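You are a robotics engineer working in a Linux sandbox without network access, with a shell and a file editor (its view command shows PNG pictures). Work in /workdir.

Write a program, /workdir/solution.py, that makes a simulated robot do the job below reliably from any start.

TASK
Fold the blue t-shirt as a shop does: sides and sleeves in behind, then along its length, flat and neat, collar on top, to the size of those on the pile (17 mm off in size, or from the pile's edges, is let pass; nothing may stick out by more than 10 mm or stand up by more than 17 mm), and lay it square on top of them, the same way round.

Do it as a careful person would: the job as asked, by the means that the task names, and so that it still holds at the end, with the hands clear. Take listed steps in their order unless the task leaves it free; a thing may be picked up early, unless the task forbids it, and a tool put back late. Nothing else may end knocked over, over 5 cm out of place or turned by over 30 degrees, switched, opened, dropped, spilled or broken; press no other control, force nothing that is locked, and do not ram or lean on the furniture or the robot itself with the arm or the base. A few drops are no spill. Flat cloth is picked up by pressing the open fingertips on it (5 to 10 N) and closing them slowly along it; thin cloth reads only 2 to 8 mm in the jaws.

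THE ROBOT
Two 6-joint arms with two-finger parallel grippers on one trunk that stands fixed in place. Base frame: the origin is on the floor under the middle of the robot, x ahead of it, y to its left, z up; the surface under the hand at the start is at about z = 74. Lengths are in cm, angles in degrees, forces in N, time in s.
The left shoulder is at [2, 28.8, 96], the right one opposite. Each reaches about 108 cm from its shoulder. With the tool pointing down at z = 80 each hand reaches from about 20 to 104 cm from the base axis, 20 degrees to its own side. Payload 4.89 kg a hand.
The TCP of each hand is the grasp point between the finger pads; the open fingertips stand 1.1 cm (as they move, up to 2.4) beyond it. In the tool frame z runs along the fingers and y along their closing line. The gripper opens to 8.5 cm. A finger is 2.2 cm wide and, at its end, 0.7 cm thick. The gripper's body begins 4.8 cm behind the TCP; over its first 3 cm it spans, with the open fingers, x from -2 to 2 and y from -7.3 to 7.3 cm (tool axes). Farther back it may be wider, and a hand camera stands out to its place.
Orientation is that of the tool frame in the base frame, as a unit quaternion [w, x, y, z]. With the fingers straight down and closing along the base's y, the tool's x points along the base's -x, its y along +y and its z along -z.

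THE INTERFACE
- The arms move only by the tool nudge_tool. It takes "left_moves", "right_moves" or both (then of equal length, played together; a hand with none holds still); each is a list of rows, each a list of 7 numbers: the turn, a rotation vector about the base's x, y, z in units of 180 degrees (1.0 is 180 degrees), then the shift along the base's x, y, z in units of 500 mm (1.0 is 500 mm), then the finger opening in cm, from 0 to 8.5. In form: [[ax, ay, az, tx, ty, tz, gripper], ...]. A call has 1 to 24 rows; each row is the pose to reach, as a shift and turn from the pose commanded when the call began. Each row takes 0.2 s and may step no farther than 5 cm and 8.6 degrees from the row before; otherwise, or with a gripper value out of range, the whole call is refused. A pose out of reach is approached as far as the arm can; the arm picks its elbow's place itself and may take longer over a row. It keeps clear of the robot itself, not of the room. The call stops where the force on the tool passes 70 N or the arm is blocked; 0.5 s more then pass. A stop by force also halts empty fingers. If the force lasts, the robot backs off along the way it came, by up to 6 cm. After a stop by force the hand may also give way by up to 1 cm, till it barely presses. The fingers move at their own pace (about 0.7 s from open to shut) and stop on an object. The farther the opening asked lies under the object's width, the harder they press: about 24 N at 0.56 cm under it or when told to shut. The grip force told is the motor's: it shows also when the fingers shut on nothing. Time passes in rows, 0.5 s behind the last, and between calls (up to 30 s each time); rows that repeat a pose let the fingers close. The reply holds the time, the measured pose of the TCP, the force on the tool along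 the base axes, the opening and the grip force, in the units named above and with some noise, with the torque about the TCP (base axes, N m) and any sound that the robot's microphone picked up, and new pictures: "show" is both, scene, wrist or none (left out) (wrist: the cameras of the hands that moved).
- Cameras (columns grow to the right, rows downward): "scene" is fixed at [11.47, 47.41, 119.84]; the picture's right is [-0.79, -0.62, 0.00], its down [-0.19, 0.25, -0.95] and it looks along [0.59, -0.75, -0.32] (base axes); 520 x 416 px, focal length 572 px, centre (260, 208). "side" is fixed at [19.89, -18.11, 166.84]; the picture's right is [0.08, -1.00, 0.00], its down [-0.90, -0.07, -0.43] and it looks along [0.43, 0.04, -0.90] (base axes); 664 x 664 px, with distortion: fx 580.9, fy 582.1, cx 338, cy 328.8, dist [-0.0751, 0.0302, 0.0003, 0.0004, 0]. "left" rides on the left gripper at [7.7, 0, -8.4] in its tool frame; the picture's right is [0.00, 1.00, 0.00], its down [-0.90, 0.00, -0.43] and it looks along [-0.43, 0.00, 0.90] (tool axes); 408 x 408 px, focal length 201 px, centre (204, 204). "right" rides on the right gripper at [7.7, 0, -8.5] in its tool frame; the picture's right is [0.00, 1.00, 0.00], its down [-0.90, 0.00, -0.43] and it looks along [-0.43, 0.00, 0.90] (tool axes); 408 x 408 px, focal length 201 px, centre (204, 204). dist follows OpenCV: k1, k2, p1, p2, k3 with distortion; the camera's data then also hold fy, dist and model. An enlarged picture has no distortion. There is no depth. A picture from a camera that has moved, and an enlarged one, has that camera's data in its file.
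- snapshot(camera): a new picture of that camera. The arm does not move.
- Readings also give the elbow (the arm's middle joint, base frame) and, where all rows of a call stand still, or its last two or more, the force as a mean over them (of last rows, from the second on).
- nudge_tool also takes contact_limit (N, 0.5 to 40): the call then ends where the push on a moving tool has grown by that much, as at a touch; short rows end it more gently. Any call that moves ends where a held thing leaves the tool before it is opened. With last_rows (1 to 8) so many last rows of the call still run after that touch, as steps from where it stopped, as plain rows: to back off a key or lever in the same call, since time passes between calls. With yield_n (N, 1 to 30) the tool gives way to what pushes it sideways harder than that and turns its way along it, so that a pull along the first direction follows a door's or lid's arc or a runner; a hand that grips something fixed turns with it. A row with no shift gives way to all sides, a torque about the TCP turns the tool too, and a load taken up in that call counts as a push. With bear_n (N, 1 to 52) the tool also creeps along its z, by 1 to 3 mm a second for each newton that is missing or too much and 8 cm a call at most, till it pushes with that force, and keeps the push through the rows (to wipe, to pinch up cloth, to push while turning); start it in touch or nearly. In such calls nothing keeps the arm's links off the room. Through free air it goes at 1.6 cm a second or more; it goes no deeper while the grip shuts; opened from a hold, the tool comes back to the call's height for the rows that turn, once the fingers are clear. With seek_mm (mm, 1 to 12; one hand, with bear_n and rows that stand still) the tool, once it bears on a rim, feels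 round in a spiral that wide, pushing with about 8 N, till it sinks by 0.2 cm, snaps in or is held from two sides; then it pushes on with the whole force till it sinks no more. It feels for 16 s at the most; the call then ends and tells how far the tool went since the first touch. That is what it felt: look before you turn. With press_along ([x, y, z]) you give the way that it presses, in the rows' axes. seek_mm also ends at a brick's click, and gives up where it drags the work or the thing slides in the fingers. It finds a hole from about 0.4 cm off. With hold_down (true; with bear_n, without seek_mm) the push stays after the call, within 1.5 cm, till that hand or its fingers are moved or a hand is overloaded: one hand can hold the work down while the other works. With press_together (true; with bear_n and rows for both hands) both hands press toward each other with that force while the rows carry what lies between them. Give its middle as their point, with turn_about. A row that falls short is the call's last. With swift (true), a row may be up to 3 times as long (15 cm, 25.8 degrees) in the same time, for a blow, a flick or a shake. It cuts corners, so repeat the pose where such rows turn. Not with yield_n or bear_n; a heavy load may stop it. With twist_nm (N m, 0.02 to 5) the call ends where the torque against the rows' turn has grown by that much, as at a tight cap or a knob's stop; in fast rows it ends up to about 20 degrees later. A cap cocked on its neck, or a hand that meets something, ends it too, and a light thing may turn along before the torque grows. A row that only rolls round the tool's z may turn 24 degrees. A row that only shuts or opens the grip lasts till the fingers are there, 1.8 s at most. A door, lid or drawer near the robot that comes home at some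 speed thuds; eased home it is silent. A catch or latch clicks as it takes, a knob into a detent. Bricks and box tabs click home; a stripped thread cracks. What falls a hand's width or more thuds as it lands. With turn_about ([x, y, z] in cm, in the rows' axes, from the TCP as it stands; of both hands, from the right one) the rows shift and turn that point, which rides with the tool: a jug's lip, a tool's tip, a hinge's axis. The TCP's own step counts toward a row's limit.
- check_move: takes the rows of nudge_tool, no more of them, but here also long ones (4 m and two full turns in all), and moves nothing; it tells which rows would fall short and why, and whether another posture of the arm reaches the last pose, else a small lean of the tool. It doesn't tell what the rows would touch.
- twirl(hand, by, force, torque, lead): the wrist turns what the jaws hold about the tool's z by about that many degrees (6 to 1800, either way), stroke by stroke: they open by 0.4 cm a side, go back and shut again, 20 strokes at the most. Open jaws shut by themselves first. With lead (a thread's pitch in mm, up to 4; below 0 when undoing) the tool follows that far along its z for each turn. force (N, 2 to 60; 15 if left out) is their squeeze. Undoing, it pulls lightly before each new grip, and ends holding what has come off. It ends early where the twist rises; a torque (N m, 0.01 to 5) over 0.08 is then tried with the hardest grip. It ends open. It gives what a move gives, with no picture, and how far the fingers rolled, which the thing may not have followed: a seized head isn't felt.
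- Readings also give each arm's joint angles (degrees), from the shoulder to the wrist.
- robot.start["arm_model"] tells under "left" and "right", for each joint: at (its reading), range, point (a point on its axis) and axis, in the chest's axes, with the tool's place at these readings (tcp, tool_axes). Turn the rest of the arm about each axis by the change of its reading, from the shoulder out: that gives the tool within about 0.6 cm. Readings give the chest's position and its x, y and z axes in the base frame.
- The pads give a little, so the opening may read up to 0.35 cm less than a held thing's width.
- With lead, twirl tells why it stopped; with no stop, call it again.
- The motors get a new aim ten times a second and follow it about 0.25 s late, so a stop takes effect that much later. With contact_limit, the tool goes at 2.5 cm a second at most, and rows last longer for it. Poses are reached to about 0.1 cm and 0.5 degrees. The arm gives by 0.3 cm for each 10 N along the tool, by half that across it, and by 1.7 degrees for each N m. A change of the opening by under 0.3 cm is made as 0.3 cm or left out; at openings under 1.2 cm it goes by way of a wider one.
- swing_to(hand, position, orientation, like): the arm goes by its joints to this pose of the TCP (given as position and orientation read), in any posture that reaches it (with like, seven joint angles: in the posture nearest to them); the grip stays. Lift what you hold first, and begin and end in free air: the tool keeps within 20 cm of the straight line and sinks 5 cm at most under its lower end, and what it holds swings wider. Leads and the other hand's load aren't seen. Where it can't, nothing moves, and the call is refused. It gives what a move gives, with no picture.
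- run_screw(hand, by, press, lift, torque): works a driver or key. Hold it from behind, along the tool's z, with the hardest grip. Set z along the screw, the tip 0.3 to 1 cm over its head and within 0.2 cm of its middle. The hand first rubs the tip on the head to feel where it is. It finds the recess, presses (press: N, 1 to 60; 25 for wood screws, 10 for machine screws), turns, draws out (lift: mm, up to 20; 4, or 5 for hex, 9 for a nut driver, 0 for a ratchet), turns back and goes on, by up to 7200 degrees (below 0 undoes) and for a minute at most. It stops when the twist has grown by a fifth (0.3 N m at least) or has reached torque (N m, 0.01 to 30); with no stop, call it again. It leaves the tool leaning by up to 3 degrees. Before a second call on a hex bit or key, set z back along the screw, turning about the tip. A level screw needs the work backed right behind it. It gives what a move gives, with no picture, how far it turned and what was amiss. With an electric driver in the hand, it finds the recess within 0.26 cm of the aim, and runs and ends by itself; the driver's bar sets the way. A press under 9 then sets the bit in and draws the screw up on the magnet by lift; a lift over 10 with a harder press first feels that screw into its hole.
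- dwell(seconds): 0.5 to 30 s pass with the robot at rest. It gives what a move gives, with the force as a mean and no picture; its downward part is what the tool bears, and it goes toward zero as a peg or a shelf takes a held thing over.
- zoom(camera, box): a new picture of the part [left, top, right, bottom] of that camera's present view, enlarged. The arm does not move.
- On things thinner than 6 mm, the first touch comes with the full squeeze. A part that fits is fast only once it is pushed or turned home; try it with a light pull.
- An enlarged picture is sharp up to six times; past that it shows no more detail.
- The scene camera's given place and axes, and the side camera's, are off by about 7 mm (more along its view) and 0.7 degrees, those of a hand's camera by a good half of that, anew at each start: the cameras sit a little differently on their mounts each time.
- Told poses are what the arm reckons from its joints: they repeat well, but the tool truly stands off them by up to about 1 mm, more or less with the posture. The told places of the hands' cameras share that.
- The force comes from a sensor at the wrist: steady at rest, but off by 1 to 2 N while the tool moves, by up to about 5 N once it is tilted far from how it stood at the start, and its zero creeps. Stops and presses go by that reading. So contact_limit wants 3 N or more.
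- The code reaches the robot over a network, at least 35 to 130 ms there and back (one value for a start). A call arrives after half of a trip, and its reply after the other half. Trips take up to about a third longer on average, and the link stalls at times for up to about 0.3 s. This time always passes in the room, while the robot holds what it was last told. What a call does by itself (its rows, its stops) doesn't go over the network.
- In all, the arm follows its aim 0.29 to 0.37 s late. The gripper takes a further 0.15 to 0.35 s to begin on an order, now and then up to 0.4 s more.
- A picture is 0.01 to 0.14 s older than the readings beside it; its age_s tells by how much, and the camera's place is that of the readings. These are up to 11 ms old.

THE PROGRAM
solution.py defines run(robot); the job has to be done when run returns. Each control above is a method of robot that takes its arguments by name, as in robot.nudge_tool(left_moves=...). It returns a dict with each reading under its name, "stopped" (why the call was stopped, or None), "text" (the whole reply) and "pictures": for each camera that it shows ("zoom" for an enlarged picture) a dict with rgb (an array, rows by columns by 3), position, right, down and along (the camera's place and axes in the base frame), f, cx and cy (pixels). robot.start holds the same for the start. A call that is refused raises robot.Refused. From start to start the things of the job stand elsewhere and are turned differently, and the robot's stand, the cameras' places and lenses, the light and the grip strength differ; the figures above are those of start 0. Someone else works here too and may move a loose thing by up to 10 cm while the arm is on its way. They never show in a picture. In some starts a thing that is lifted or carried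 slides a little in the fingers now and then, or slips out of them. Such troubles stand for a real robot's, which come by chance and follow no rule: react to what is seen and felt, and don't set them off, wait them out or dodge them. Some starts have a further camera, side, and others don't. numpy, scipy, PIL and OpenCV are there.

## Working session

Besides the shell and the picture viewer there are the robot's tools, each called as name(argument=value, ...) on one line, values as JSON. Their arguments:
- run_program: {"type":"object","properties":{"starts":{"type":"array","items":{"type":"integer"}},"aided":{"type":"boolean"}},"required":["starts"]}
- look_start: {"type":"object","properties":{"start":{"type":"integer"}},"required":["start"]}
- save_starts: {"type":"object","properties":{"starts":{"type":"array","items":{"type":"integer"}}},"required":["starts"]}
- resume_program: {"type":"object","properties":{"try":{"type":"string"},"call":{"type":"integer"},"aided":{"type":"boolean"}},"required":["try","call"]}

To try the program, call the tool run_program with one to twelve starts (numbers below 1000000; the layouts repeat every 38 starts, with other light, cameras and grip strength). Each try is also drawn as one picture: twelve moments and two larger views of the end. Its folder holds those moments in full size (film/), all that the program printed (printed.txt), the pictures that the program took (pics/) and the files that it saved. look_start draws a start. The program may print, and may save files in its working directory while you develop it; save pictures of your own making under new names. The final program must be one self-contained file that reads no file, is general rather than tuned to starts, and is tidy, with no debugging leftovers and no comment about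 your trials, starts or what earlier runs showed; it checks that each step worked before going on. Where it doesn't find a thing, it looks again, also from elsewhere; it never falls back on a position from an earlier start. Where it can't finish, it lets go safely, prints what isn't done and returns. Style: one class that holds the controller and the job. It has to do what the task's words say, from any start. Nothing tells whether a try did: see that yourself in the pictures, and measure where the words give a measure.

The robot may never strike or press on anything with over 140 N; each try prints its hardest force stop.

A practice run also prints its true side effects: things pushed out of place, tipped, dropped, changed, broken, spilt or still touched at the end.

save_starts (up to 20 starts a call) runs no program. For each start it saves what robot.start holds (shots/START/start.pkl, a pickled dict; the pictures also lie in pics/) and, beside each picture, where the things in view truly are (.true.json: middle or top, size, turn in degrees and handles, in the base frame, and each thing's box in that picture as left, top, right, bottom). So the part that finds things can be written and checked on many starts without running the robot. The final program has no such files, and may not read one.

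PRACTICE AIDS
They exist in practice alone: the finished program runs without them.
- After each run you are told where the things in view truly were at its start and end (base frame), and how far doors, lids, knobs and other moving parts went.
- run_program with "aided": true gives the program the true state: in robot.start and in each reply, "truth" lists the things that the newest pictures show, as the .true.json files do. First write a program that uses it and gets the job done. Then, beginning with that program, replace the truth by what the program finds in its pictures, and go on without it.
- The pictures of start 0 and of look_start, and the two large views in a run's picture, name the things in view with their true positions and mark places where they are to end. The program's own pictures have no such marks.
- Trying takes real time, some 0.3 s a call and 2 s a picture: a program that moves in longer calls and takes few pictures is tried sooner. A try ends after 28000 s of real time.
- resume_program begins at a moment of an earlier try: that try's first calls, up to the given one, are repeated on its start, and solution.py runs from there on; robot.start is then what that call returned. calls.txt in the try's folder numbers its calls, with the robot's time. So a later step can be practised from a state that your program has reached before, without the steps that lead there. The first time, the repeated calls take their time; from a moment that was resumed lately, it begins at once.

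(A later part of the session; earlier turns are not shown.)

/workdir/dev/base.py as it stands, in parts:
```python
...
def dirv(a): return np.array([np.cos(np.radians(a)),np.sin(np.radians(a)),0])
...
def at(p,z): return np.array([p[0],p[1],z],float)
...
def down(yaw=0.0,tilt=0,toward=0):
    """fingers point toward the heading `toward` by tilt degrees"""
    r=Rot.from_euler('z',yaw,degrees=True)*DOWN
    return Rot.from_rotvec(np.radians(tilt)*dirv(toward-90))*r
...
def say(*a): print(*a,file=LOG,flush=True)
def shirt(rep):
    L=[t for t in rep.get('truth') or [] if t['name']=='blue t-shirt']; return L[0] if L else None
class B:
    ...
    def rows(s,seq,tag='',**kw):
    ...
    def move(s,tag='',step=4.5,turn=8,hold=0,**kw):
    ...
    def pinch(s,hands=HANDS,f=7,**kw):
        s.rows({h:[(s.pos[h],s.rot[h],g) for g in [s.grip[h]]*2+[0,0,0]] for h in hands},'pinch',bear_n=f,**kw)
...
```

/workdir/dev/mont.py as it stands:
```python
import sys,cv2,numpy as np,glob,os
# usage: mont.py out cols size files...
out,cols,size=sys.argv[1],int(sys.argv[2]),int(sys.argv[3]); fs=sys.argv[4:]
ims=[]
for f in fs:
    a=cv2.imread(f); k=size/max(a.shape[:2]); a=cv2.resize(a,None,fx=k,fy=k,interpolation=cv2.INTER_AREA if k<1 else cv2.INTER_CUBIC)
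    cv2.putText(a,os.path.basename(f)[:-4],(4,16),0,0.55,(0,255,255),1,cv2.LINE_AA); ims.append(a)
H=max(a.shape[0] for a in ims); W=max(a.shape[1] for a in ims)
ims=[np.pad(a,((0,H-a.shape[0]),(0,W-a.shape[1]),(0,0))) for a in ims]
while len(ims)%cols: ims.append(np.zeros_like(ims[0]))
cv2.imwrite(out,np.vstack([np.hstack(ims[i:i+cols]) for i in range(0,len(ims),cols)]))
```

View /workdir/out/a.png

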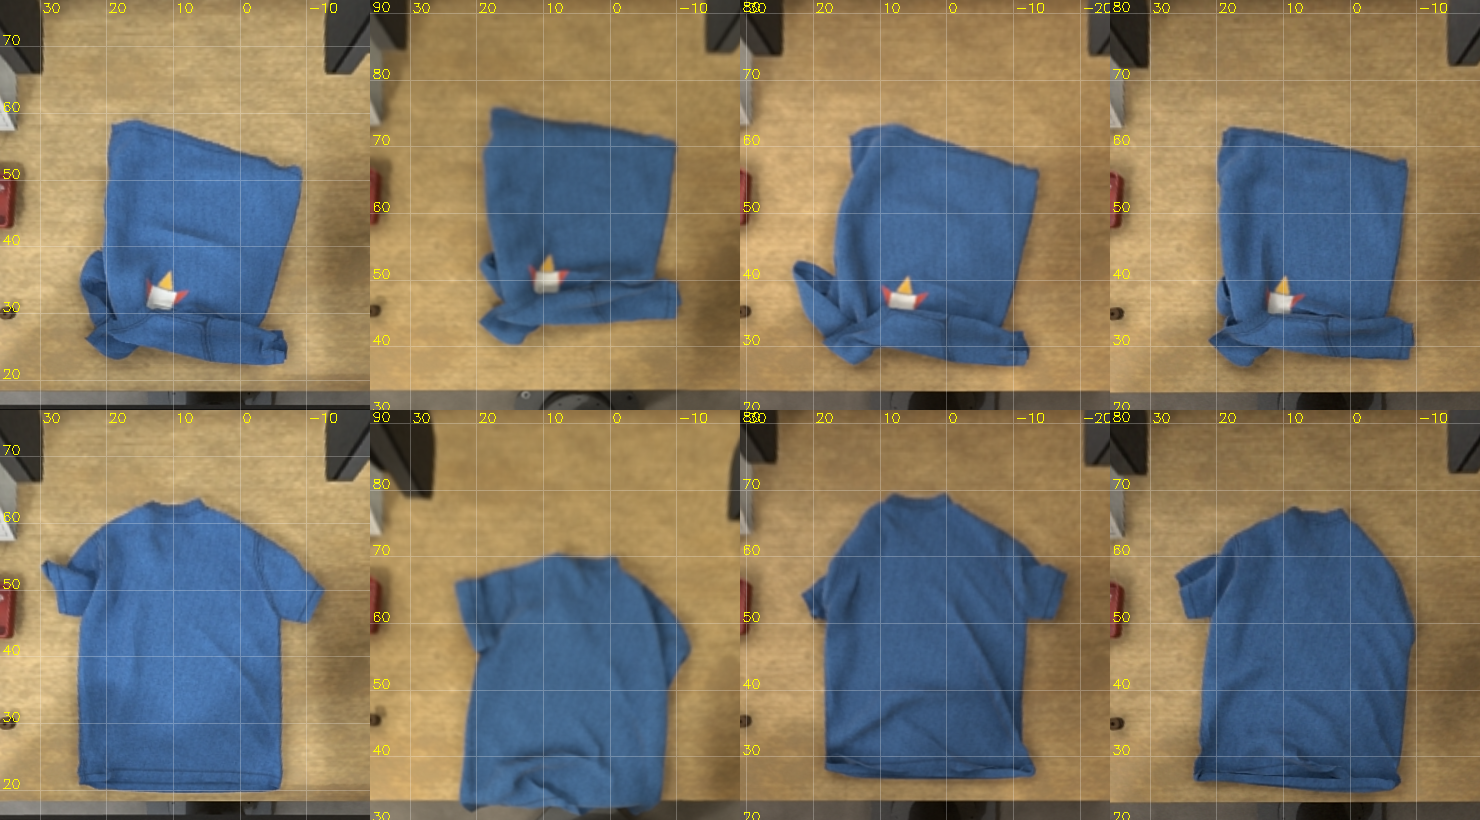

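View /workdir/out/b.png

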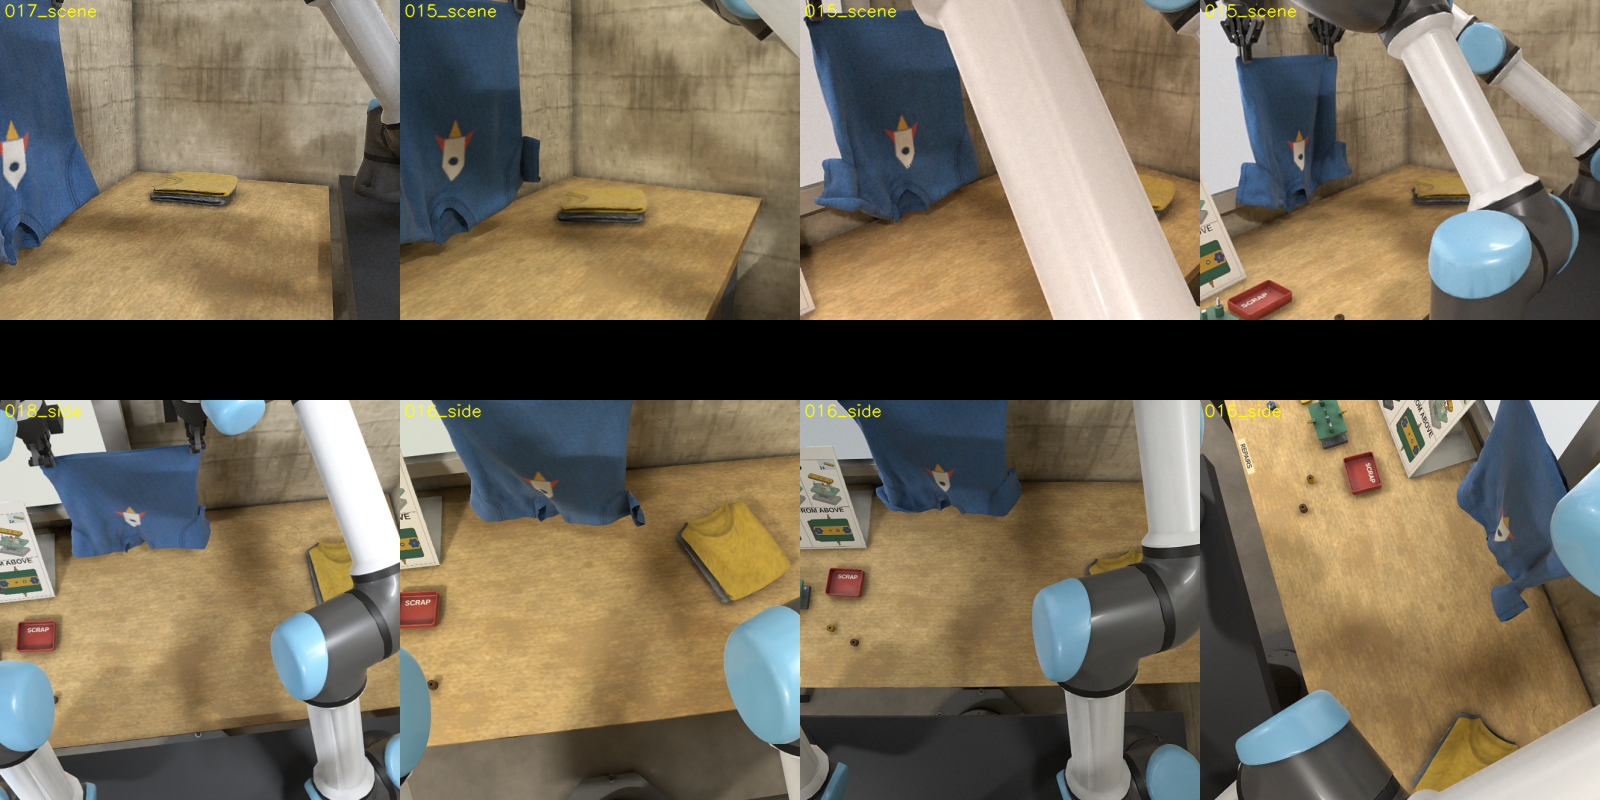

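```bash
cd /workdir; cat > dev/e6.py <<'E'
def run(robot):
    b=B(robot); yc=9.1
    G={'left':np.array([60.2,yc+6.8,77.3]),'right':np.array([60.2,yc-6.8,77.3])}; Y={'left':-90,'right':90}
    b.move('above',**{h:[(G[h]+[-6,0,20],down(Y[h]),4.0),(G[h]+[0,0,7],None,None),(G[h],None,None)] for h in G},show='wrist')
    b.pinch(show='wrist')
    b.move('pull',step=3,**{h:[(b.pos[h]+[2,0,3],None,None),(b.pos[h]+[9,0,3],None,None)] for h in G})
    hem=shirt(b.r.snapshot(camera='side'))['own_corners'][0][0]; say('hem',hem)
    seq={}
    for h in G:
        p0=b.pos[h]; seq[h]=[]
        for a in np.linspace(0,np.pi,19)[1:]:
            f=(1-np.cos(a))/2
            seq[h].append((np.array([p0[0]+(hem+0.5-p0[0])*f,p0[1],p0[2]*(1-f)+79*f+15*np.sin(a)]),b.rot[h],0))
    b.rows(seq,'fold',show='both')
    b.move('open',**{h:(None,None,3.0) for h in G})
    b.move('up',**{h:[(b.pos[h]+[-1.5,0,2],None,None),(b.pos[h]+[-2,0,12],None,None)] for h in G})
    b.move('look',left=((38,9,100),down(0),8.5),right=((38,-20,90),down(90,35,90),8.5),show='both')
E
cat dev/base.py dev/e6.py > solution.py
```

```text
(no output)
```

resume_program(try="006_start2", call=35, aided=true)

```text
start 2: the program ran to its end; ended at 109 s after 8 calls; force stops 0; side effects: none; picture: runs/009_start2/film.png
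truly, at the start (base frame, cm): blue t-shirt middle [49.7, -1.8, 76.6], its own corners (two of the hem, then the upper outer ends) [[51.6, -1.6, 74.1], [46.1, 2.2, 74.1], [42.6, 4.5, 74.5], [58.8, -5.6, 74.1]], the middle of its top edge [44.8, 8.7, 74.1], 24% lying open; folded yellow t-shirt middle [54.2, -45.6, 77.1], turned -88.0 degrees; folded grey t-shirt middle [55.2, -45.1, 75.0], turned -91.0 degrees; scrap tray middle [47.5, 39.0, 75.1], turned -94.0 degrees; worn drive wheel middle [30.5, 35.0, 74.8], turned -90.0 degrees; new drive wheel middle [34.5, 42.0, 74.8], turned -90.0 degrees
truly, at the end (base frame, cm): blue t-shirt middle [39.9, 9.1, 75.4], its own corners (two of the hem, then the upper outer ends) [[32.4, 5.6, 75.0], [33.3, 14.7, 74.5], [40.4, 20.6, 74.1], [42.8, -1.9, 74.1]], the middle of its top edge [30.1, 9.6, 75.0], 33% lying open; folded yellow t-shirt middle [54.2, -45.6, 77.1], turned -88.0 degrees; folded grey t-shirt middle [55.2, -45.1, 75.0], turned -91.0 degrees; worn drive wheel middle [30.5, 35.0, 74.8], turned -90.0 degrees; scrap tray middle [47.5, 39.0, 75.1], turned -94.0 degrees; new drive wheel middle [34.5, 42.0, 74.8], turned -90.0 degrees
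```

```bash
cd /workdir; cut -c1-200 runs/009_start2/log.txt; ls runs/009_start2/pics | grep png | tail -12| tr '\n' ' '; python dev/mont.py out/a.png 4 400 $(ls runs/009_start2/pics/*.png | tail -n 11)
```

```text
[1] above t=92.5 | l [60.3, 15.9, 77.3] F[-0.3, -0.2, 0.6] w3.96 g0.1 | r [60.2, 2.3, 77.3] F[0.0, 0.1, 0.2] w4.03 g0.0
    T [[21.0, 5.5, 75.5], [21.2, 14.1, 74.7], [47.6, 15.7, 77.1], [47.1, 5.1, 76.3]] [63.5, 9.2, 74.2] 78.8 0.56
[2] pinch t=96.0 | l [60.2, 15.9, 76.6] F[-1.3, 0.7, 7.6] w0.36 g27.8 | r [60.2, 2.3, 76.8] F[-1.0, -1.0, 6.7] w0.29 g27.6
    T [[22.5, 5.4, 75.5], [22.6, 13.8, 74.6], [49.5, 15.1, 77.4], [49.2, 4.5, 76.3]] [62.1, 9.2, 74.2] 78.9 0.54
[3] pull t=97.8 | l [69.2, 15.9, 79.3] F[-0.6, 0.0, -0.1] w0.36 g28.1 | r [69.2, 2.2, 79.5] F[-0.4, -0.4, 0.5] w0.29 g27.9
    T [[31.6, 6.3, 75.5], [32.1, 14.7, 74.6], [58.6, 15.3, 77.1], [58.3, 4.3, 76.2]] [70.9, 9.0, 76.3] 78.7 0.52
hem 31.6
[4] fold t=102.3 | l [32.1, 15.9, 78.7] F[-0.2, 0.0, 1.1] w0.32 g28.1 | r [32.1, 2.3, 78.6] F[-0.1, -0.4, 0.5] w0.29 g27.9
    T [[32.4, 5.6, 75.0], [33.3, 14.8, 74.3], [40.4, 20.6, 74.1], [42.8, -1.9, 74.1]] [33.7, 9.2, 75.9] 78.4 0.3
[5] open t=103.8 | l [32.1, 15.9, 78.7] F[-0.3, 0.2, 0.7] w3.02 g0.0 | r [32.1, 2.3, 78.6] F[-0.1, -0.2, 0.1] w2.95 g0.2
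    T [[32.4, 5.6, 75.1], [33.3, 14.7, 74.4], [40.4, 20.6, 74.1], [42.8, -1.9, 74.1]] [33.6, 9.8, 76.2] 78.9 0.3
[6] up t=105.4 | l [30.1, 15.9, 90.7] F[-0.7, 0.3, -0.3] w3.02 g0.0 | r [30.1, 2.2, 90.7] F[-0.2, -0.2, 0.3] w2.95 g0.1
    T [[32.4, 5.6, 75.0], [33.3, 14.7, 74.5], [40.4, 20.6, 74.1], [42.8, -1.9, 74.1]] [30.1, 9.6, 75.0] 78.4 0.33
[7] look t=108.6 | l [38.0, 9.0, 99.7] F[0.0, 0.1, -0.5] w8.5 g0.0 | r [38.0, -20.1, 89.7] F[-0.7, 0.2, -1.2] w8.53 g0.1
    T [[32.4, 5.6, 75.0], [33.3, 14.7, 74.5], [40.4, 20.6, 74.1], [42.8, -1.9, 74.1]] [30.1, 9.6, 75.0] 78.4 0.33
050_scene.png 051_left.png 051_right.png 052_left.png 052_right.png 055_side.png 056_left.png 056_right.png 056_scene.png 059_left.png 059_right.png 059_scene.png 
```

View /workdir/out/a.png

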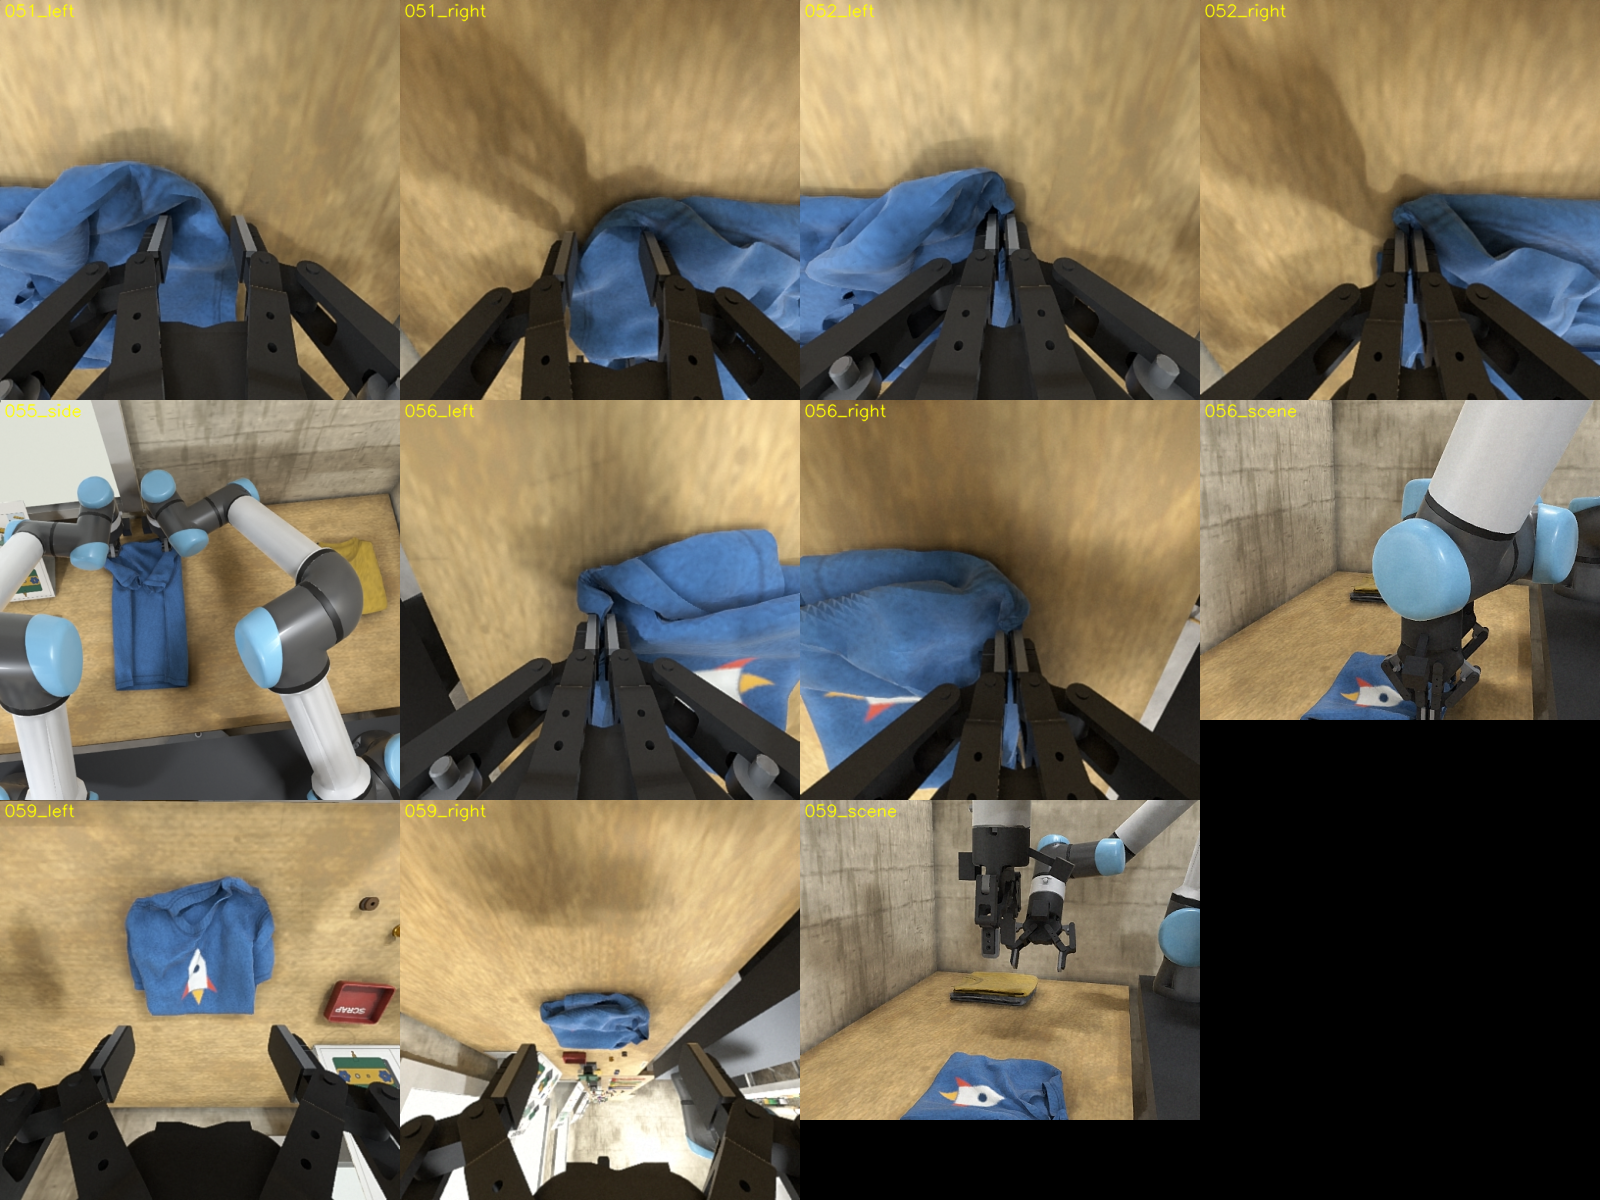

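```bash
cd /workdir; cat > dev/e7.py <<'E'
def run(robot):
    b=B(robot); yc=9.1
    b.move('above',left=((30,25,95),down(-90),3.5),right=[((55,0,92),down(90),3),((62.6,yc,84),None,None),((62.6,yc,76.8),None,None)])
    b.pinch(['right'])
    p=b.pos['right'].copy()
    b.move('pull',step=3,right=[(p+[1,0,1],None,None),(p+[9,0,1],None,None),(p+[9,0,0.5],None,2.5),(p+[9,0,0.5],None,2.5),(p+[9,0,0.5],None,2.5),(p+[9,0,0.5],None,2.5),(p+[9,0,10],None,None)])
    t=shirt(b.r.snapshot(camera='side')); hem=t['own_corners'][0][0]; top=t['neck'][0]; say('hem',hem,top)
    G={'left':np.array([hem+0.4,yc+6.3,77.0]),'right':np.array([hem+0.4,yc-6.3,77.0])}; Y={'left':-90,'right':90}
    b.move('above',**{h:[(G[h]+[0,0,10],down(Y[h]),3.5),(G[h],None,None)] for h in G},show='wrist')
    b.pinch(show='wrist')
    seq={}
    for h in G:
        p0=b.pos[h]; seq[h]=[]
        for a in np.linspace(0,np.pi,17)[1:]:
            f=(1-np.cos(a))/2
            seq[h].append((np.array([p0[0]+(top-3.5-p0[0])*f,p0[1],76.6+2.0*f+14*np.sin(a)]),b.rot[h],0))
    b.rows(seq,'fold',show='both')
    b.move('open',**{h:(None,None,2.5) for h in G})
    b.move('up',**{h:[(b.pos[h]+[1.5,0,2],None,None),(b.pos[h]+[2,0,12],None,None)] for h in G})
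    b.move('look',left=((57,9,100),down(0),8.5),right=((57,-20,90),down(90,35,90),8.5),show='both')
E
cat dev/base.py dev/e7.py > solution.py
```

```text
(no output)
```

resume_program(try="006_start2", call=35, aided=true)

```text
start 2: the program ran to its end; ended at 115 s after 10 calls; force stops 0; side effects: none; picture: runs/010_start2/film.png
truly, at the start (base frame, cm): blue t-shirt middle [49.7, -1.8, 76.6], its own corners (two of the hem, then the upper outer ends) [[51.6, -1.6, 74.1], [46.1, 2.2, 74.1], [42.6, 4.5, 74.5], [58.8, -5.6, 74.1]], the middle of its top edge [44.8, 8.7, 74.1], 24% lying open; folded yellow t-shirt middle [54.2, -45.6, 77.1], turned -88.0 degrees; folded grey t-shirt middle [55.2, -45.1, 75.0], turned -91.0 degrees; scrap tray middle [47.5, 39.0, 75.1], turned -94.0 degrees; worn drive wheel middle [30.5, 35.0, 74.8], turned -90.0 degrees; new drive wheel middle [34.5, 42.0, 74.8], turned -90.0 degrees
truly, at the end (base frame, cm): blue t-shirt middle [59.9, 9.7, 75.4], its own corners (two of the hem, then the upper outer ends) [[70.1, 4.6, 76.9], [68.5, 14.4, 76.1], [57.5, 15.9, 76.3], [55.6, 5.9, 76.0]], the middle of its top edge [71.1, 10.2, 74.2], 29% lying open; folded yellow t-shirt middle [54.2, -45.6, 77.1], turned -88.0 degrees; folded grey t-shirt middle [55.2, -45.1, 75.0], turned -91.0 degrees; scrap tray middle [47.5, 39.0, 75.1], turned -94.0 degrees; worn drive wheel middle [30.5, 35.0, 74.8], turned -90.0 degrees
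```

```bash
cd /workdir; cut -c1-200 runs/010_start2/log.txt; tail -3 runs/010_start2/calls.txt | cut -c1-100; python dev/mont.py out/a.png 4 400 $(ls runs/010_start2/pics/*.png | tail -n 8)
```

```text
[1] above t=92.3 | l [30.1, 25.0, 95.0] F[0.1, -0.3, 0.5] w3.49 g0.1 | r [62.6, 9.1, 76.9] F[-0.4, 0.4, 0.3] w3.02 g0.0
    T [[21.0, 5.5, 75.5], [21.2, 14.1, 74.7], [47.6, 15.7, 77.0], [46.9, 5.1, 76.3]] [63.5, 9.2, 74.2] 78.7 0.56
[2] pinch t=94.7 | r [62.6, 9.1, 76.5] F[-1.6, -1.4, 8.4] w0.25 g28.2
    T [[21.6, 5.3, 75.5], [21.6, 13.9, 74.6], [48.3, 15.8, 77.2], [47.6, 5.4, 76.4]] [62.7, 9.5, 74.1] 78.8 0.55
[3] pull t=97.8 | r [70.7, 9.3, 85.2] F[-27.6, 0.0, -15.7] w2.23 g0.0
    T [[30.1, 5.3, 75.5], [30.0, 13.9, 74.6], [56.7, 15.9, 77.2], [55.9, 5.4, 76.4]] [72.1, 9.5, 74.2] 78.7 0.56
hem 30.1 72.1
[4] above t=101.3 | l [30.5, 15.4, 77.1] F[-0.2, -0.5, 1.2] w3.49 g0.0 | r [31.4, 2.6, 78.0] F[-0.2, 0.1, 0.1] w3.56 g0.0
    T [[30.1, 5.3, 75.5], [30.0, 13.9, 74.5], [56.7, 15.9, 77.2], [55.9, 5.4, 76.4]] [72.1, 9.5, 74.2] 78.7 0.56
[5] pinch t=105.0 | l [30.6, 15.4, 76.8] F[0.0, -0.5, 5.9] w0.29 g27.8 | r [31.4, 2.7, 77.0] F[-1.0, 0.4, 5.8] w0.29 g27.8
    T [[30.5, 4.9, 75.4], [30.5, 13.9, 74.3], [55.5, 16.5, 77.2], [55.0, 5.7, 76.3]] [71.0, 10.3, 74.2] 78.8 0.56
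[6] fold t=108.9 | l [68.5, 15.4, 78.4] F[-0.6, -0.2, 0.9] w0.29 g27.7 | r [68.5, 2.6, 78.3] F[-0.2, 0.0, 0.9] w0.29 g27.9
    T [[67.7, 4.8, 76.7], [68.5, 13.9, 75.9], [57.7, 15.9, 76.3], [55.8, 6.0, 76.0]] [71.1, 10.2, 74.2] 78.5 0.28
[7] open t=110.4 | l [68.5, 15.4, 78.4] F[-0.2, -0.3, 0.7] w2.48 g0.0 | r [68.5, 2.6, 78.3] F[0.2, -0.4, 0.1] w2.48 g0.1
    T [[67.0, 4.3, 76.9], [67.7, 14.4, 76.2], [57.5, 15.9, 76.3], [55.6, 5.9, 76.0]] [71.0, 10.2, 74.3] 78.6 0.28
[8] up t=112.0 | l [70.5, 15.4, 90.4] F[-0.6, 0.2, -0.6] w2.48 g0.1 | r [70.5, 2.6, 90.2] F[0.2, -0.2, -0.4] w2.48 g0.1
    T [[70.1, 4.6, 76.9], [68.5, 14.4, 76.1], [57.5, 15.9, 76.3], [55.6, 5.9, 76.0]] [71.1, 10.2, 74.2] 78.4 0.29
[9] look t=115.1 | l [56.9, 9.1, 99.8] F[-0.1, 0.1, -0.1] w8.53 g0.1 | r [57.0, -20.1, 89.7] F[-0.7, 0.3, -1.0] w8.53 g0.1
    T [[70.1, 4.6, 76.9], [68.5, 14.4, 76.1], [57.5, 15.9, 76.3], [55.6, 5.9, 76.0]] [71.1, 10.2, 74.2] 78.4 0.29
43 110.4 s nudge_tool
44 112.0 s nudge_tool
45 115.1 s nudge_tool
```

View /workdir/out/a.png

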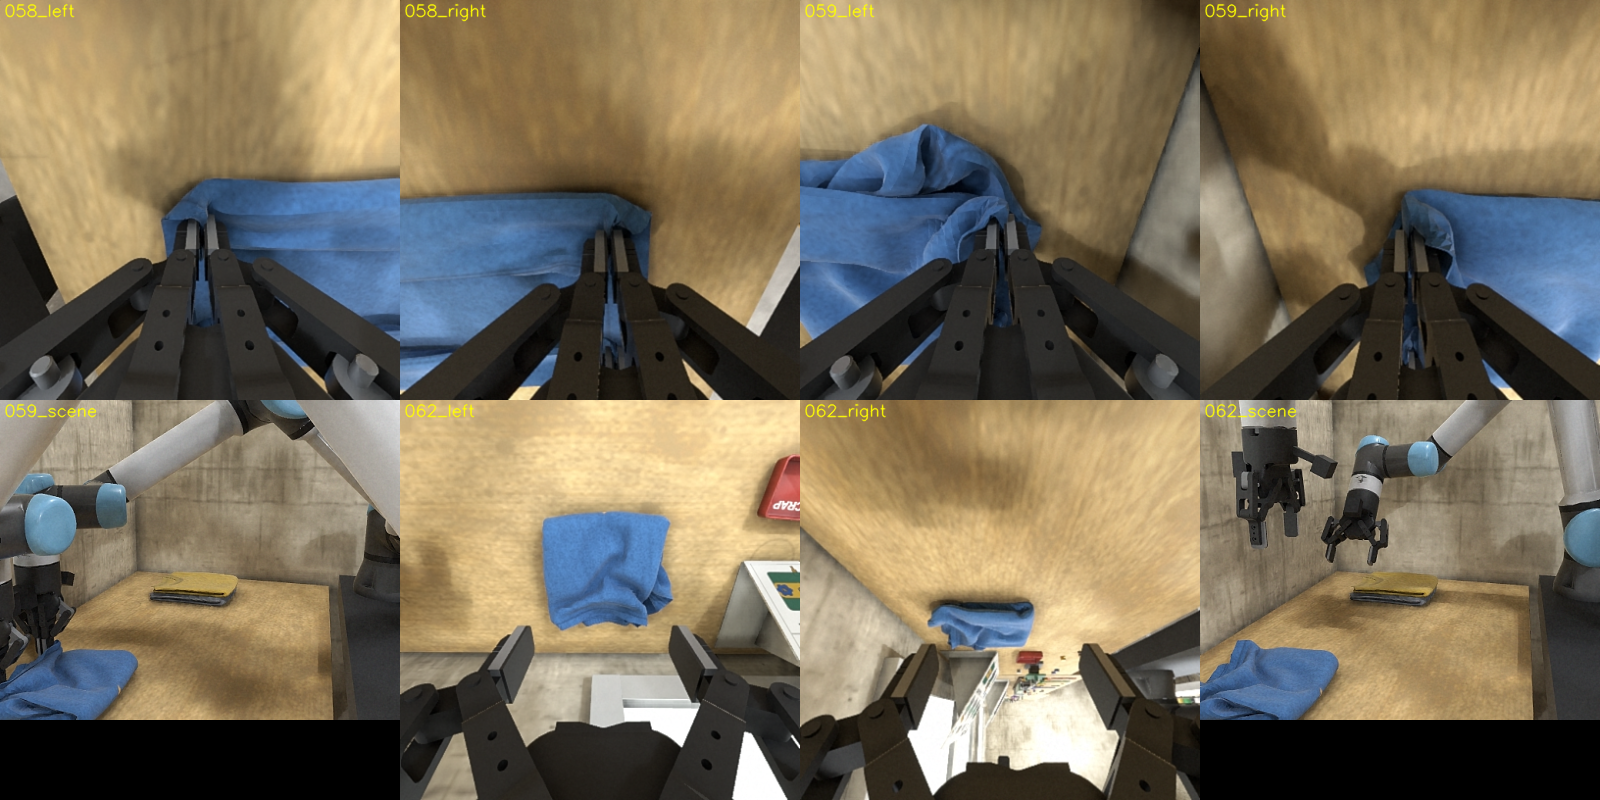

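```bash
cd /workdir; cat > dev/e8.py <<'E'
def run(robot):
    b=B(robot); yc=9.6
    b.move('away',left=((40,34,100),down(-60,30,-60),8.5),right=[((62,-5,92),down(90),5.5),((67,yc,86),None,None),((69,yc,80),None,None),((69,yc,77.4),None,None)],show='wrist')
    b.pinch(['right'],f=9,show='wrist')
    p0=b.pos['right'].copy()
    b.move('lift',step=3,right=[(p0+[-3,0,8],None,None),(p0+[-10,0,18],None,None),(p0+[-18,0,26],None,None)],left=(None,None,None),show='both')
    c=np.array([54.2,-45.6,0]); d=dirv(2); near=c-d*11.45
    b.move('carry',right=[((44,-18,106),down(0),None),(at(near+d*0.5,106),down(-88),None)],left=((45,-5,100),down(-90,40,-90),None),hold=3,show='both')
    seq=[(at(near+d*0.5,z),b.rot['right'],0) for z in (104,102,100.5)]
    for a in np.linspace(np.pi/2,0.07,12)[1:]:
        seq.append((at(near+d*(0.5+19*np.cos(a)),78.2+2.45+19.5*np.sin(a)),b.rot['right'],0))
    b.rows({'right':seq,'left':[(b.pos['left'],b.rot['left'],8.5)]},'lay',show='both')
    b.move('open',right=(None,None,4))
    p0=b.pos['right']
    b.move('up',right=[(p0+d*1.5+[0,0,2],None,None),(p0+d*2+[0,0,12],None,None),((50,-43,105),down(0),8.5)],left=(None,None,None),show='both')
E
cat dev/base.py dev/e8.py > solution.py
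```

```text
(no output)
```

resume_program(try="010_start2", call=45, aided=true)

```text
start 2: the program ran to its end; ended at 141 s after 8 calls; force stops 0; side effects: none; picture: runs/011_start2/film.png
truly, at the start (base frame, cm): blue t-shirt middle [49.7, -1.8, 76.6], its own corners (two of the hem, then the upper outer ends) [[51.6, -1.6, 74.1], [46.1, 2.2, 74.1], [42.6, 4.5, 74.5], [58.8, -5.6, 74.1]], the middle of its top edge [44.8, 8.7, 74.1], 24% lying open; folded yellow t-shirt middle [54.2, -45.6, 77.1], turned -88.0 degrees; folded grey t-shirt middle [55.2, -45.1, 75.0], turned -91.0 degrees; scrap tray middle [47.5, 39.0, 75.1], turned -94.0 degrees; worn drive wheel middle [30.5, 35.0, 74.8], turned -90.0 degrees; new drive wheel middle [34.5, 42.0, 74.8], turned -90.0 degrees
truly, at the end (base frame, cm): blue t-shirt middle [54.1, -46.3, 80.1], its own corners (two of the hem, then the upper outer ends) [[59.7, -43.2, 82.6], [64.8, -50.4, 80.4], [48.6, -52.8, 80.6], [51.7, -42.4, 79.0]], the middle of its top edge [61.4, -45.7, 79.3], 26% lying open; folded yellow t-shirt middle [54.2, -45.6, 77.1], turned -88.0 degrees; folded grey t-shirt middle [55.2, -45.1, 75.0], turned -91.0 degrees
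```

```bash
cd /workdir; cut -c1-200 runs/011_start2/log.txt; python dev/mont.py out/a.png 4 400 $(ls runs/011_start2/pics/*.png | tail -n 12)
```

```text
[1] away t=119.1 | l [40.0, 34.0, 100.0] F[0.2, -0.7, 1.0] w8.53 g0.1 | r [69.0, 9.6, 77.4] F[-0.6, -0.4, 0.4] w5.51 g0.0
    T [[70.1, 4.6, 76.9], [68.4, 14.4, 76.1], [57.5, 15.9, 76.3], [55.6, 5.9, 76.0]] [71.1, 10.2, 74.2] 78.3 0.29
[2] pinch t=122.8 | r [69.0, 9.7, 76.8] F[-1.9, -0.7, 9.6] w0.36 g27.5
    T [[71.8, 5.2, 76.8], [69.7, 13.7, 76.1], [59.1, 15.9, 76.3], [57.3, 5.9, 76.0]] [69.2, 10.1, 74.1] 78.5 0.27
[3] lift t=125.9 | l [40.0, 34.0, 100.0] F[0.4, -0.6, 1.3] w8.53 g0.1 | r [51.0, 9.6, 102.3] F[0.3, -0.1, -0.4] w0.36 g27.8
    T [[55.4, 5.9, 98.1], [54.1, 14.7, 98.9], [51.5, 15.7, 86.3], [47.7, 6.7, 85.7]] [51.2, 10.0, 99.6] 101.9 0.13
[4] carry t=131.4 | l [45.0, -5.0, 100.0] F[0.1, 0.6, 1.7] w8.53 g0.1 | r [43.2, -46.1, 105.5] F[0.2, 0.2, -0.6] w0.36 g27.6
    T [[38.6, -43.9, 100.7], [39.8, -50.5, 100.9], [43.4, -51.8, 88.8], [46.5, -42.8, 88.9]] [43.0, -46.4, 102.7] 105.2 0.13
[5] carry t=132.6 | l [45.0, -5.0, 100.0] F[0.0, 0.7, 1.2] w8.53 g0.1 | r [43.2, -46.1, 105.5] F[0.3, 0.1, -0.4] w0.36 g27.2
    T [[38.5, -44.0, 100.8], [40.0, -50.8, 101.0], [43.5, -52.1, 88.8], [46.1, -42.7, 88.8]] [43.0, -46.4, 102.7] 105.2 0.13
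[6] lay t=136.1 | r [62.2, -45.4, 81.6] F[0.2, -0.4, 1.9] w0.36 g27.4 | l [45.0, -5.0, 100.0] F[0.2, 1.0, 1.3] w8.53 g0.0
    T [[59.7, -43.5, 82.4], [64.5, -50.2, 80.6], [48.7, -52.8, 80.7], [51.7, -42.4, 79.0]] [62.0, -45.7, 78.8] 85.7 0.25
[7] open t=137.6 | r [62.2, -45.4, 81.6] F[-0.2, -0.2, 0.4] w4.03 g0.0
    T [[59.4, -43.3, 82.7], [64.8, -50.4, 80.4], [48.6, -52.8, 80.6], [51.7, -42.4, 79.0]] [61.4, -45.8, 79.2] 85.6 0.26
[8] up t=141.4 | l [45.0, -5.0, 100.0] F[0.5, 0.1, 1.5] w8.53 g0.1 | r [49.9, -43.0, 104.6] F[0.2, -0.1, -0.2] w8.53 g0.1
    T [[59.7, -43.2, 82.6], [64.8, -50.4, 80.4], [48.6, -52.8, 80.6], [51.7, -42.4, 79.0]] [61.4, -45.7, 79.3] 85.6 0.26
```

View /workdir/out/a.png

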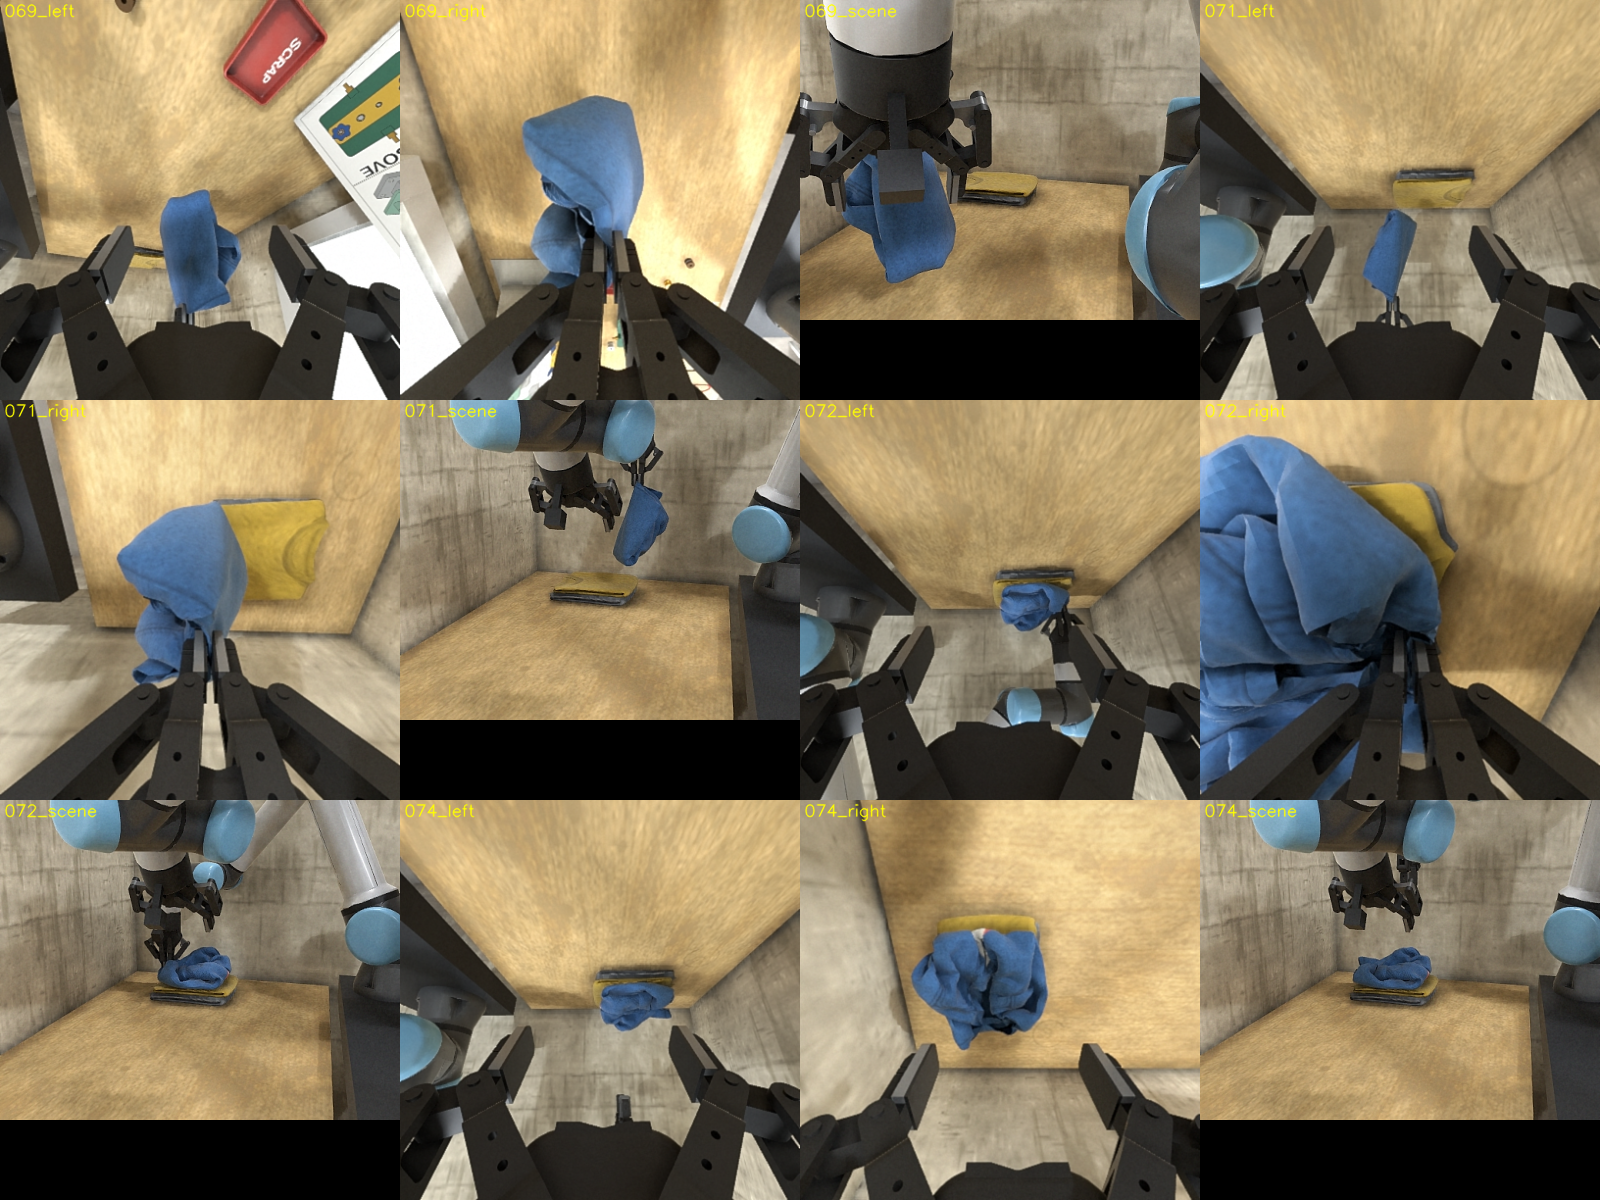

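```bash
cd /workdir; cat > dev/e9.py <<'E'
def run(robot):
    b=B(robot); yc=9.4
    G={'left':np.array([67.8,yc+6.8,77.6]),'right':np.array([67.8,yc-6.8,77.6])}; Y={'left':-90,'right':90}
    b.move('above',**{h:[(G[h]+[-4,0,14],down(Y[h]),5),(G[h]+[0,0,5],None,None),(G[h],None,None)] for h in G},show='wrist')
    b.pinch(f=9,show='wrist')
    P={h:b.pos[h].copy() for h in G}
    # over the fold end in one arc
    seq={h:[] for h in G}
    for a in np.linspace(0,np.pi,17)[1:]:
        for h in G:
            f=(1-np.cos(a))/2
            seq[h].append((np.array([P[h][0]-37*f,P[h][1]+(0.5 if h=='left' else -0.5)*min(1,a),76.8+1.2*f+20.5*np.sin(a)]),b.rot[h],0))
    b.rows({h:v[:8] for h,v in seq.items()},'flip',show='both')
    b.rows({h:v[8:] for h,v in seq.items()},'flip',show='both')
    b.move('open',**{h:(None,None,3.5) for h in G})
    b.move('up',**{h:[(b.pos[h]+[-1.5,0,2],None,None),(b.pos[h]+[-2,0,12],None,None)] for h in G})
    b.move('look',left=((38,9,100),down(0),8.5),right=((38,-20,90),down(90,35,90),8.5),show='both')
E
cat dev/base.py dev/e9.py > solution.py
```

```text
(no output)
```

resume_program(try="010_start2", call=45, aided=true)

```text
start 2: the program ran to its end; ended at 140 s after 7 calls; force stops 0; side effects: none; picture: runs/012_start2/film.png
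truly, at the start (base frame, cm): blue t-shirt middle [49.7, -1.8, 76.6], its own corners (two of the hem, then the upper outer ends) [[51.6, -1.6, 74.1], [46.1, 2.2, 74.1], [42.6, 4.5, 74.5], [58.8, -5.6, 74.1]], the middle of its top edge [44.8, 8.7, 74.1], 24% lying open; folded yellow t-shirt middle [54.2, -45.6, 77.1], turned -88.0 degrees; folded grey t-shirt middle [55.2, -45.1, 75.0], turned -91.0 degrees; scrap tray middle [47.5, 39.0, 75.1], turned -94.0 degrees; worn drive wheel middle [30.5, 35.0, 74.8], turned -90.0 degrees; new drive wheel middle [34.5, 42.0, 74.8], turned -90.0 degrees
truly, at the end (base frame, cm): blue t-shirt middle [34.9, 11.6, 75.8], its own corners (two of the hem, then the upper outer ends) [[32.7, 4.8, 76.3], [29.8, 15.3, 80.6], [34.4, 17.0, 74.9], [38.3, 8.0, 76.0]], the middle of its top edge [35.1, 16.7, 78.0], 25% lying open; folded yellow t-shirt middle [54.2, -45.6, 77.1], turned -88.0 degrees; folded grey t-shirt middle [55.2, -45.1, 75.0], turned -91.0 degrees; worn drive wheel middle [30.5, 35.0, 74.8], turned -90.0 degrees; scrap tray middle [47.5, 39.0, 75.1], turned -94.0 degrees; new drive wheel middle [34.5, 42.0, 74.8], turned -90.0 degrees
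```

```bash
cd /workdir; cut -c1-200 runs/012_start2/log.txt; python dev/mont.py out/a.png 4 400 $(ls runs/012_start2/pics/*.png | tail -n 12)
```

```text
[1] above t=119.3 | l [67.9, 16.2, 77.6] F[-0.1, 0.3, 0.6] w5.04 g0.3 | r [67.8, 2.7, 77.6] F[-0.5, -0.3, 0.8] w5.04 g0.0
    T [[70.5, 4.4, 76.2], [69.2, 14.5, 76.6], [57.5, 15.9, 76.3], [55.7, 6.0, 76.0]] [71.1, 10.2, 74.2] 78.1 0.28
[2] pinch t=125.8 | l [68.0, 16.2, 77.0] F[0.5, 0.4, 9.8] w0.72 g16.6 | r [67.9, 2.6, 77.1] F[-0.9, 0.6, 8.8] w0.79 g14.4
    T [[69.2, 4.6, 75.5], [68.2, 15.0, 77.3], [59.1, 16.0, 76.3], [57.2, 5.9, 76.0]] [70.3, 10.7, 75.9] 78.4 0.25
[3] flip t=128.9 | l [49.4, 16.7, 97.4] F[0.0, -0.4, 0.1] w0.68 g14.8 | r [49.3, 2.1, 97.4] F[0.3, 0.2, -0.5] w0.76 g13.5
    T [[50.6, 4.1, 95.9], [49.6, 15.5, 97.8], [46.4, 16.2, 83.1], [50.9, 7.1, 79.5]] [50.9, 15.8, 90.1] 98.8 0.15
[4] flip t=131.3 | l [30.9, 16.7, 78.0] F[0.4, 0.6, 14.6] w0.68 g15.3 | r [30.8, 2.1, 77.6] F[-0.2, 0.5, 1.6] w0.76 g13.5
    T [[32.1, 4.1, 76.0], [31.2, 15.5, 78.3], [34.4, 17.0, 74.7], [38.2, 8.0, 76.0]] [34.1, 16.5, 77.5] 79.4 0.24
[5] open t=134.1 | l [30.9, 16.7, 78.3] F[-0.5, 0.2, 1.7] w3.46 g0.0 | r [30.8, 2.1, 77.6] F[-0.2, 0.1, 0.4] w3.49 g0.1
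    T [[32.8, 4.2, 76.0], [31.2, 16.3, 79.0], [34.5, 16.9, 74.7], [38.3, 8.0, 76.0]] [35.3, 16.6, 77.4] 79.8 0.25
[6] up t=135.6 | l [28.9, 16.7, 89.5] F[-0.4, -0.2, -0.1] w3.49 g0.0 | r [28.8, 2.0, 89.5] F[0.1, -0.1, -0.3] w3.49 g0.2
    T [[32.7, 4.8, 76.3], [29.8, 15.3, 80.6], [34.4, 17.0, 74.9], [38.3, 8.0, 76.0]] [35.1, 16.7, 78.0] 81.1 0.25
[7] look t=139.6 | l [37.8, 9.1, 99.5] F[0.4, 0.2, -0.3] w8.53 g0.0 | r [37.9, -20.1, 89.5] F[-0.6, 0.1, -1.1] w8.53 g0.1
    T [[32.7, 4.8, 76.3], [29.8, 15.3, 80.6], [34.4, 17.0, 74.9], [38.3, 8.0, 76.0]] [35.1, 16.7, 78.0] 81.1 0.25
```

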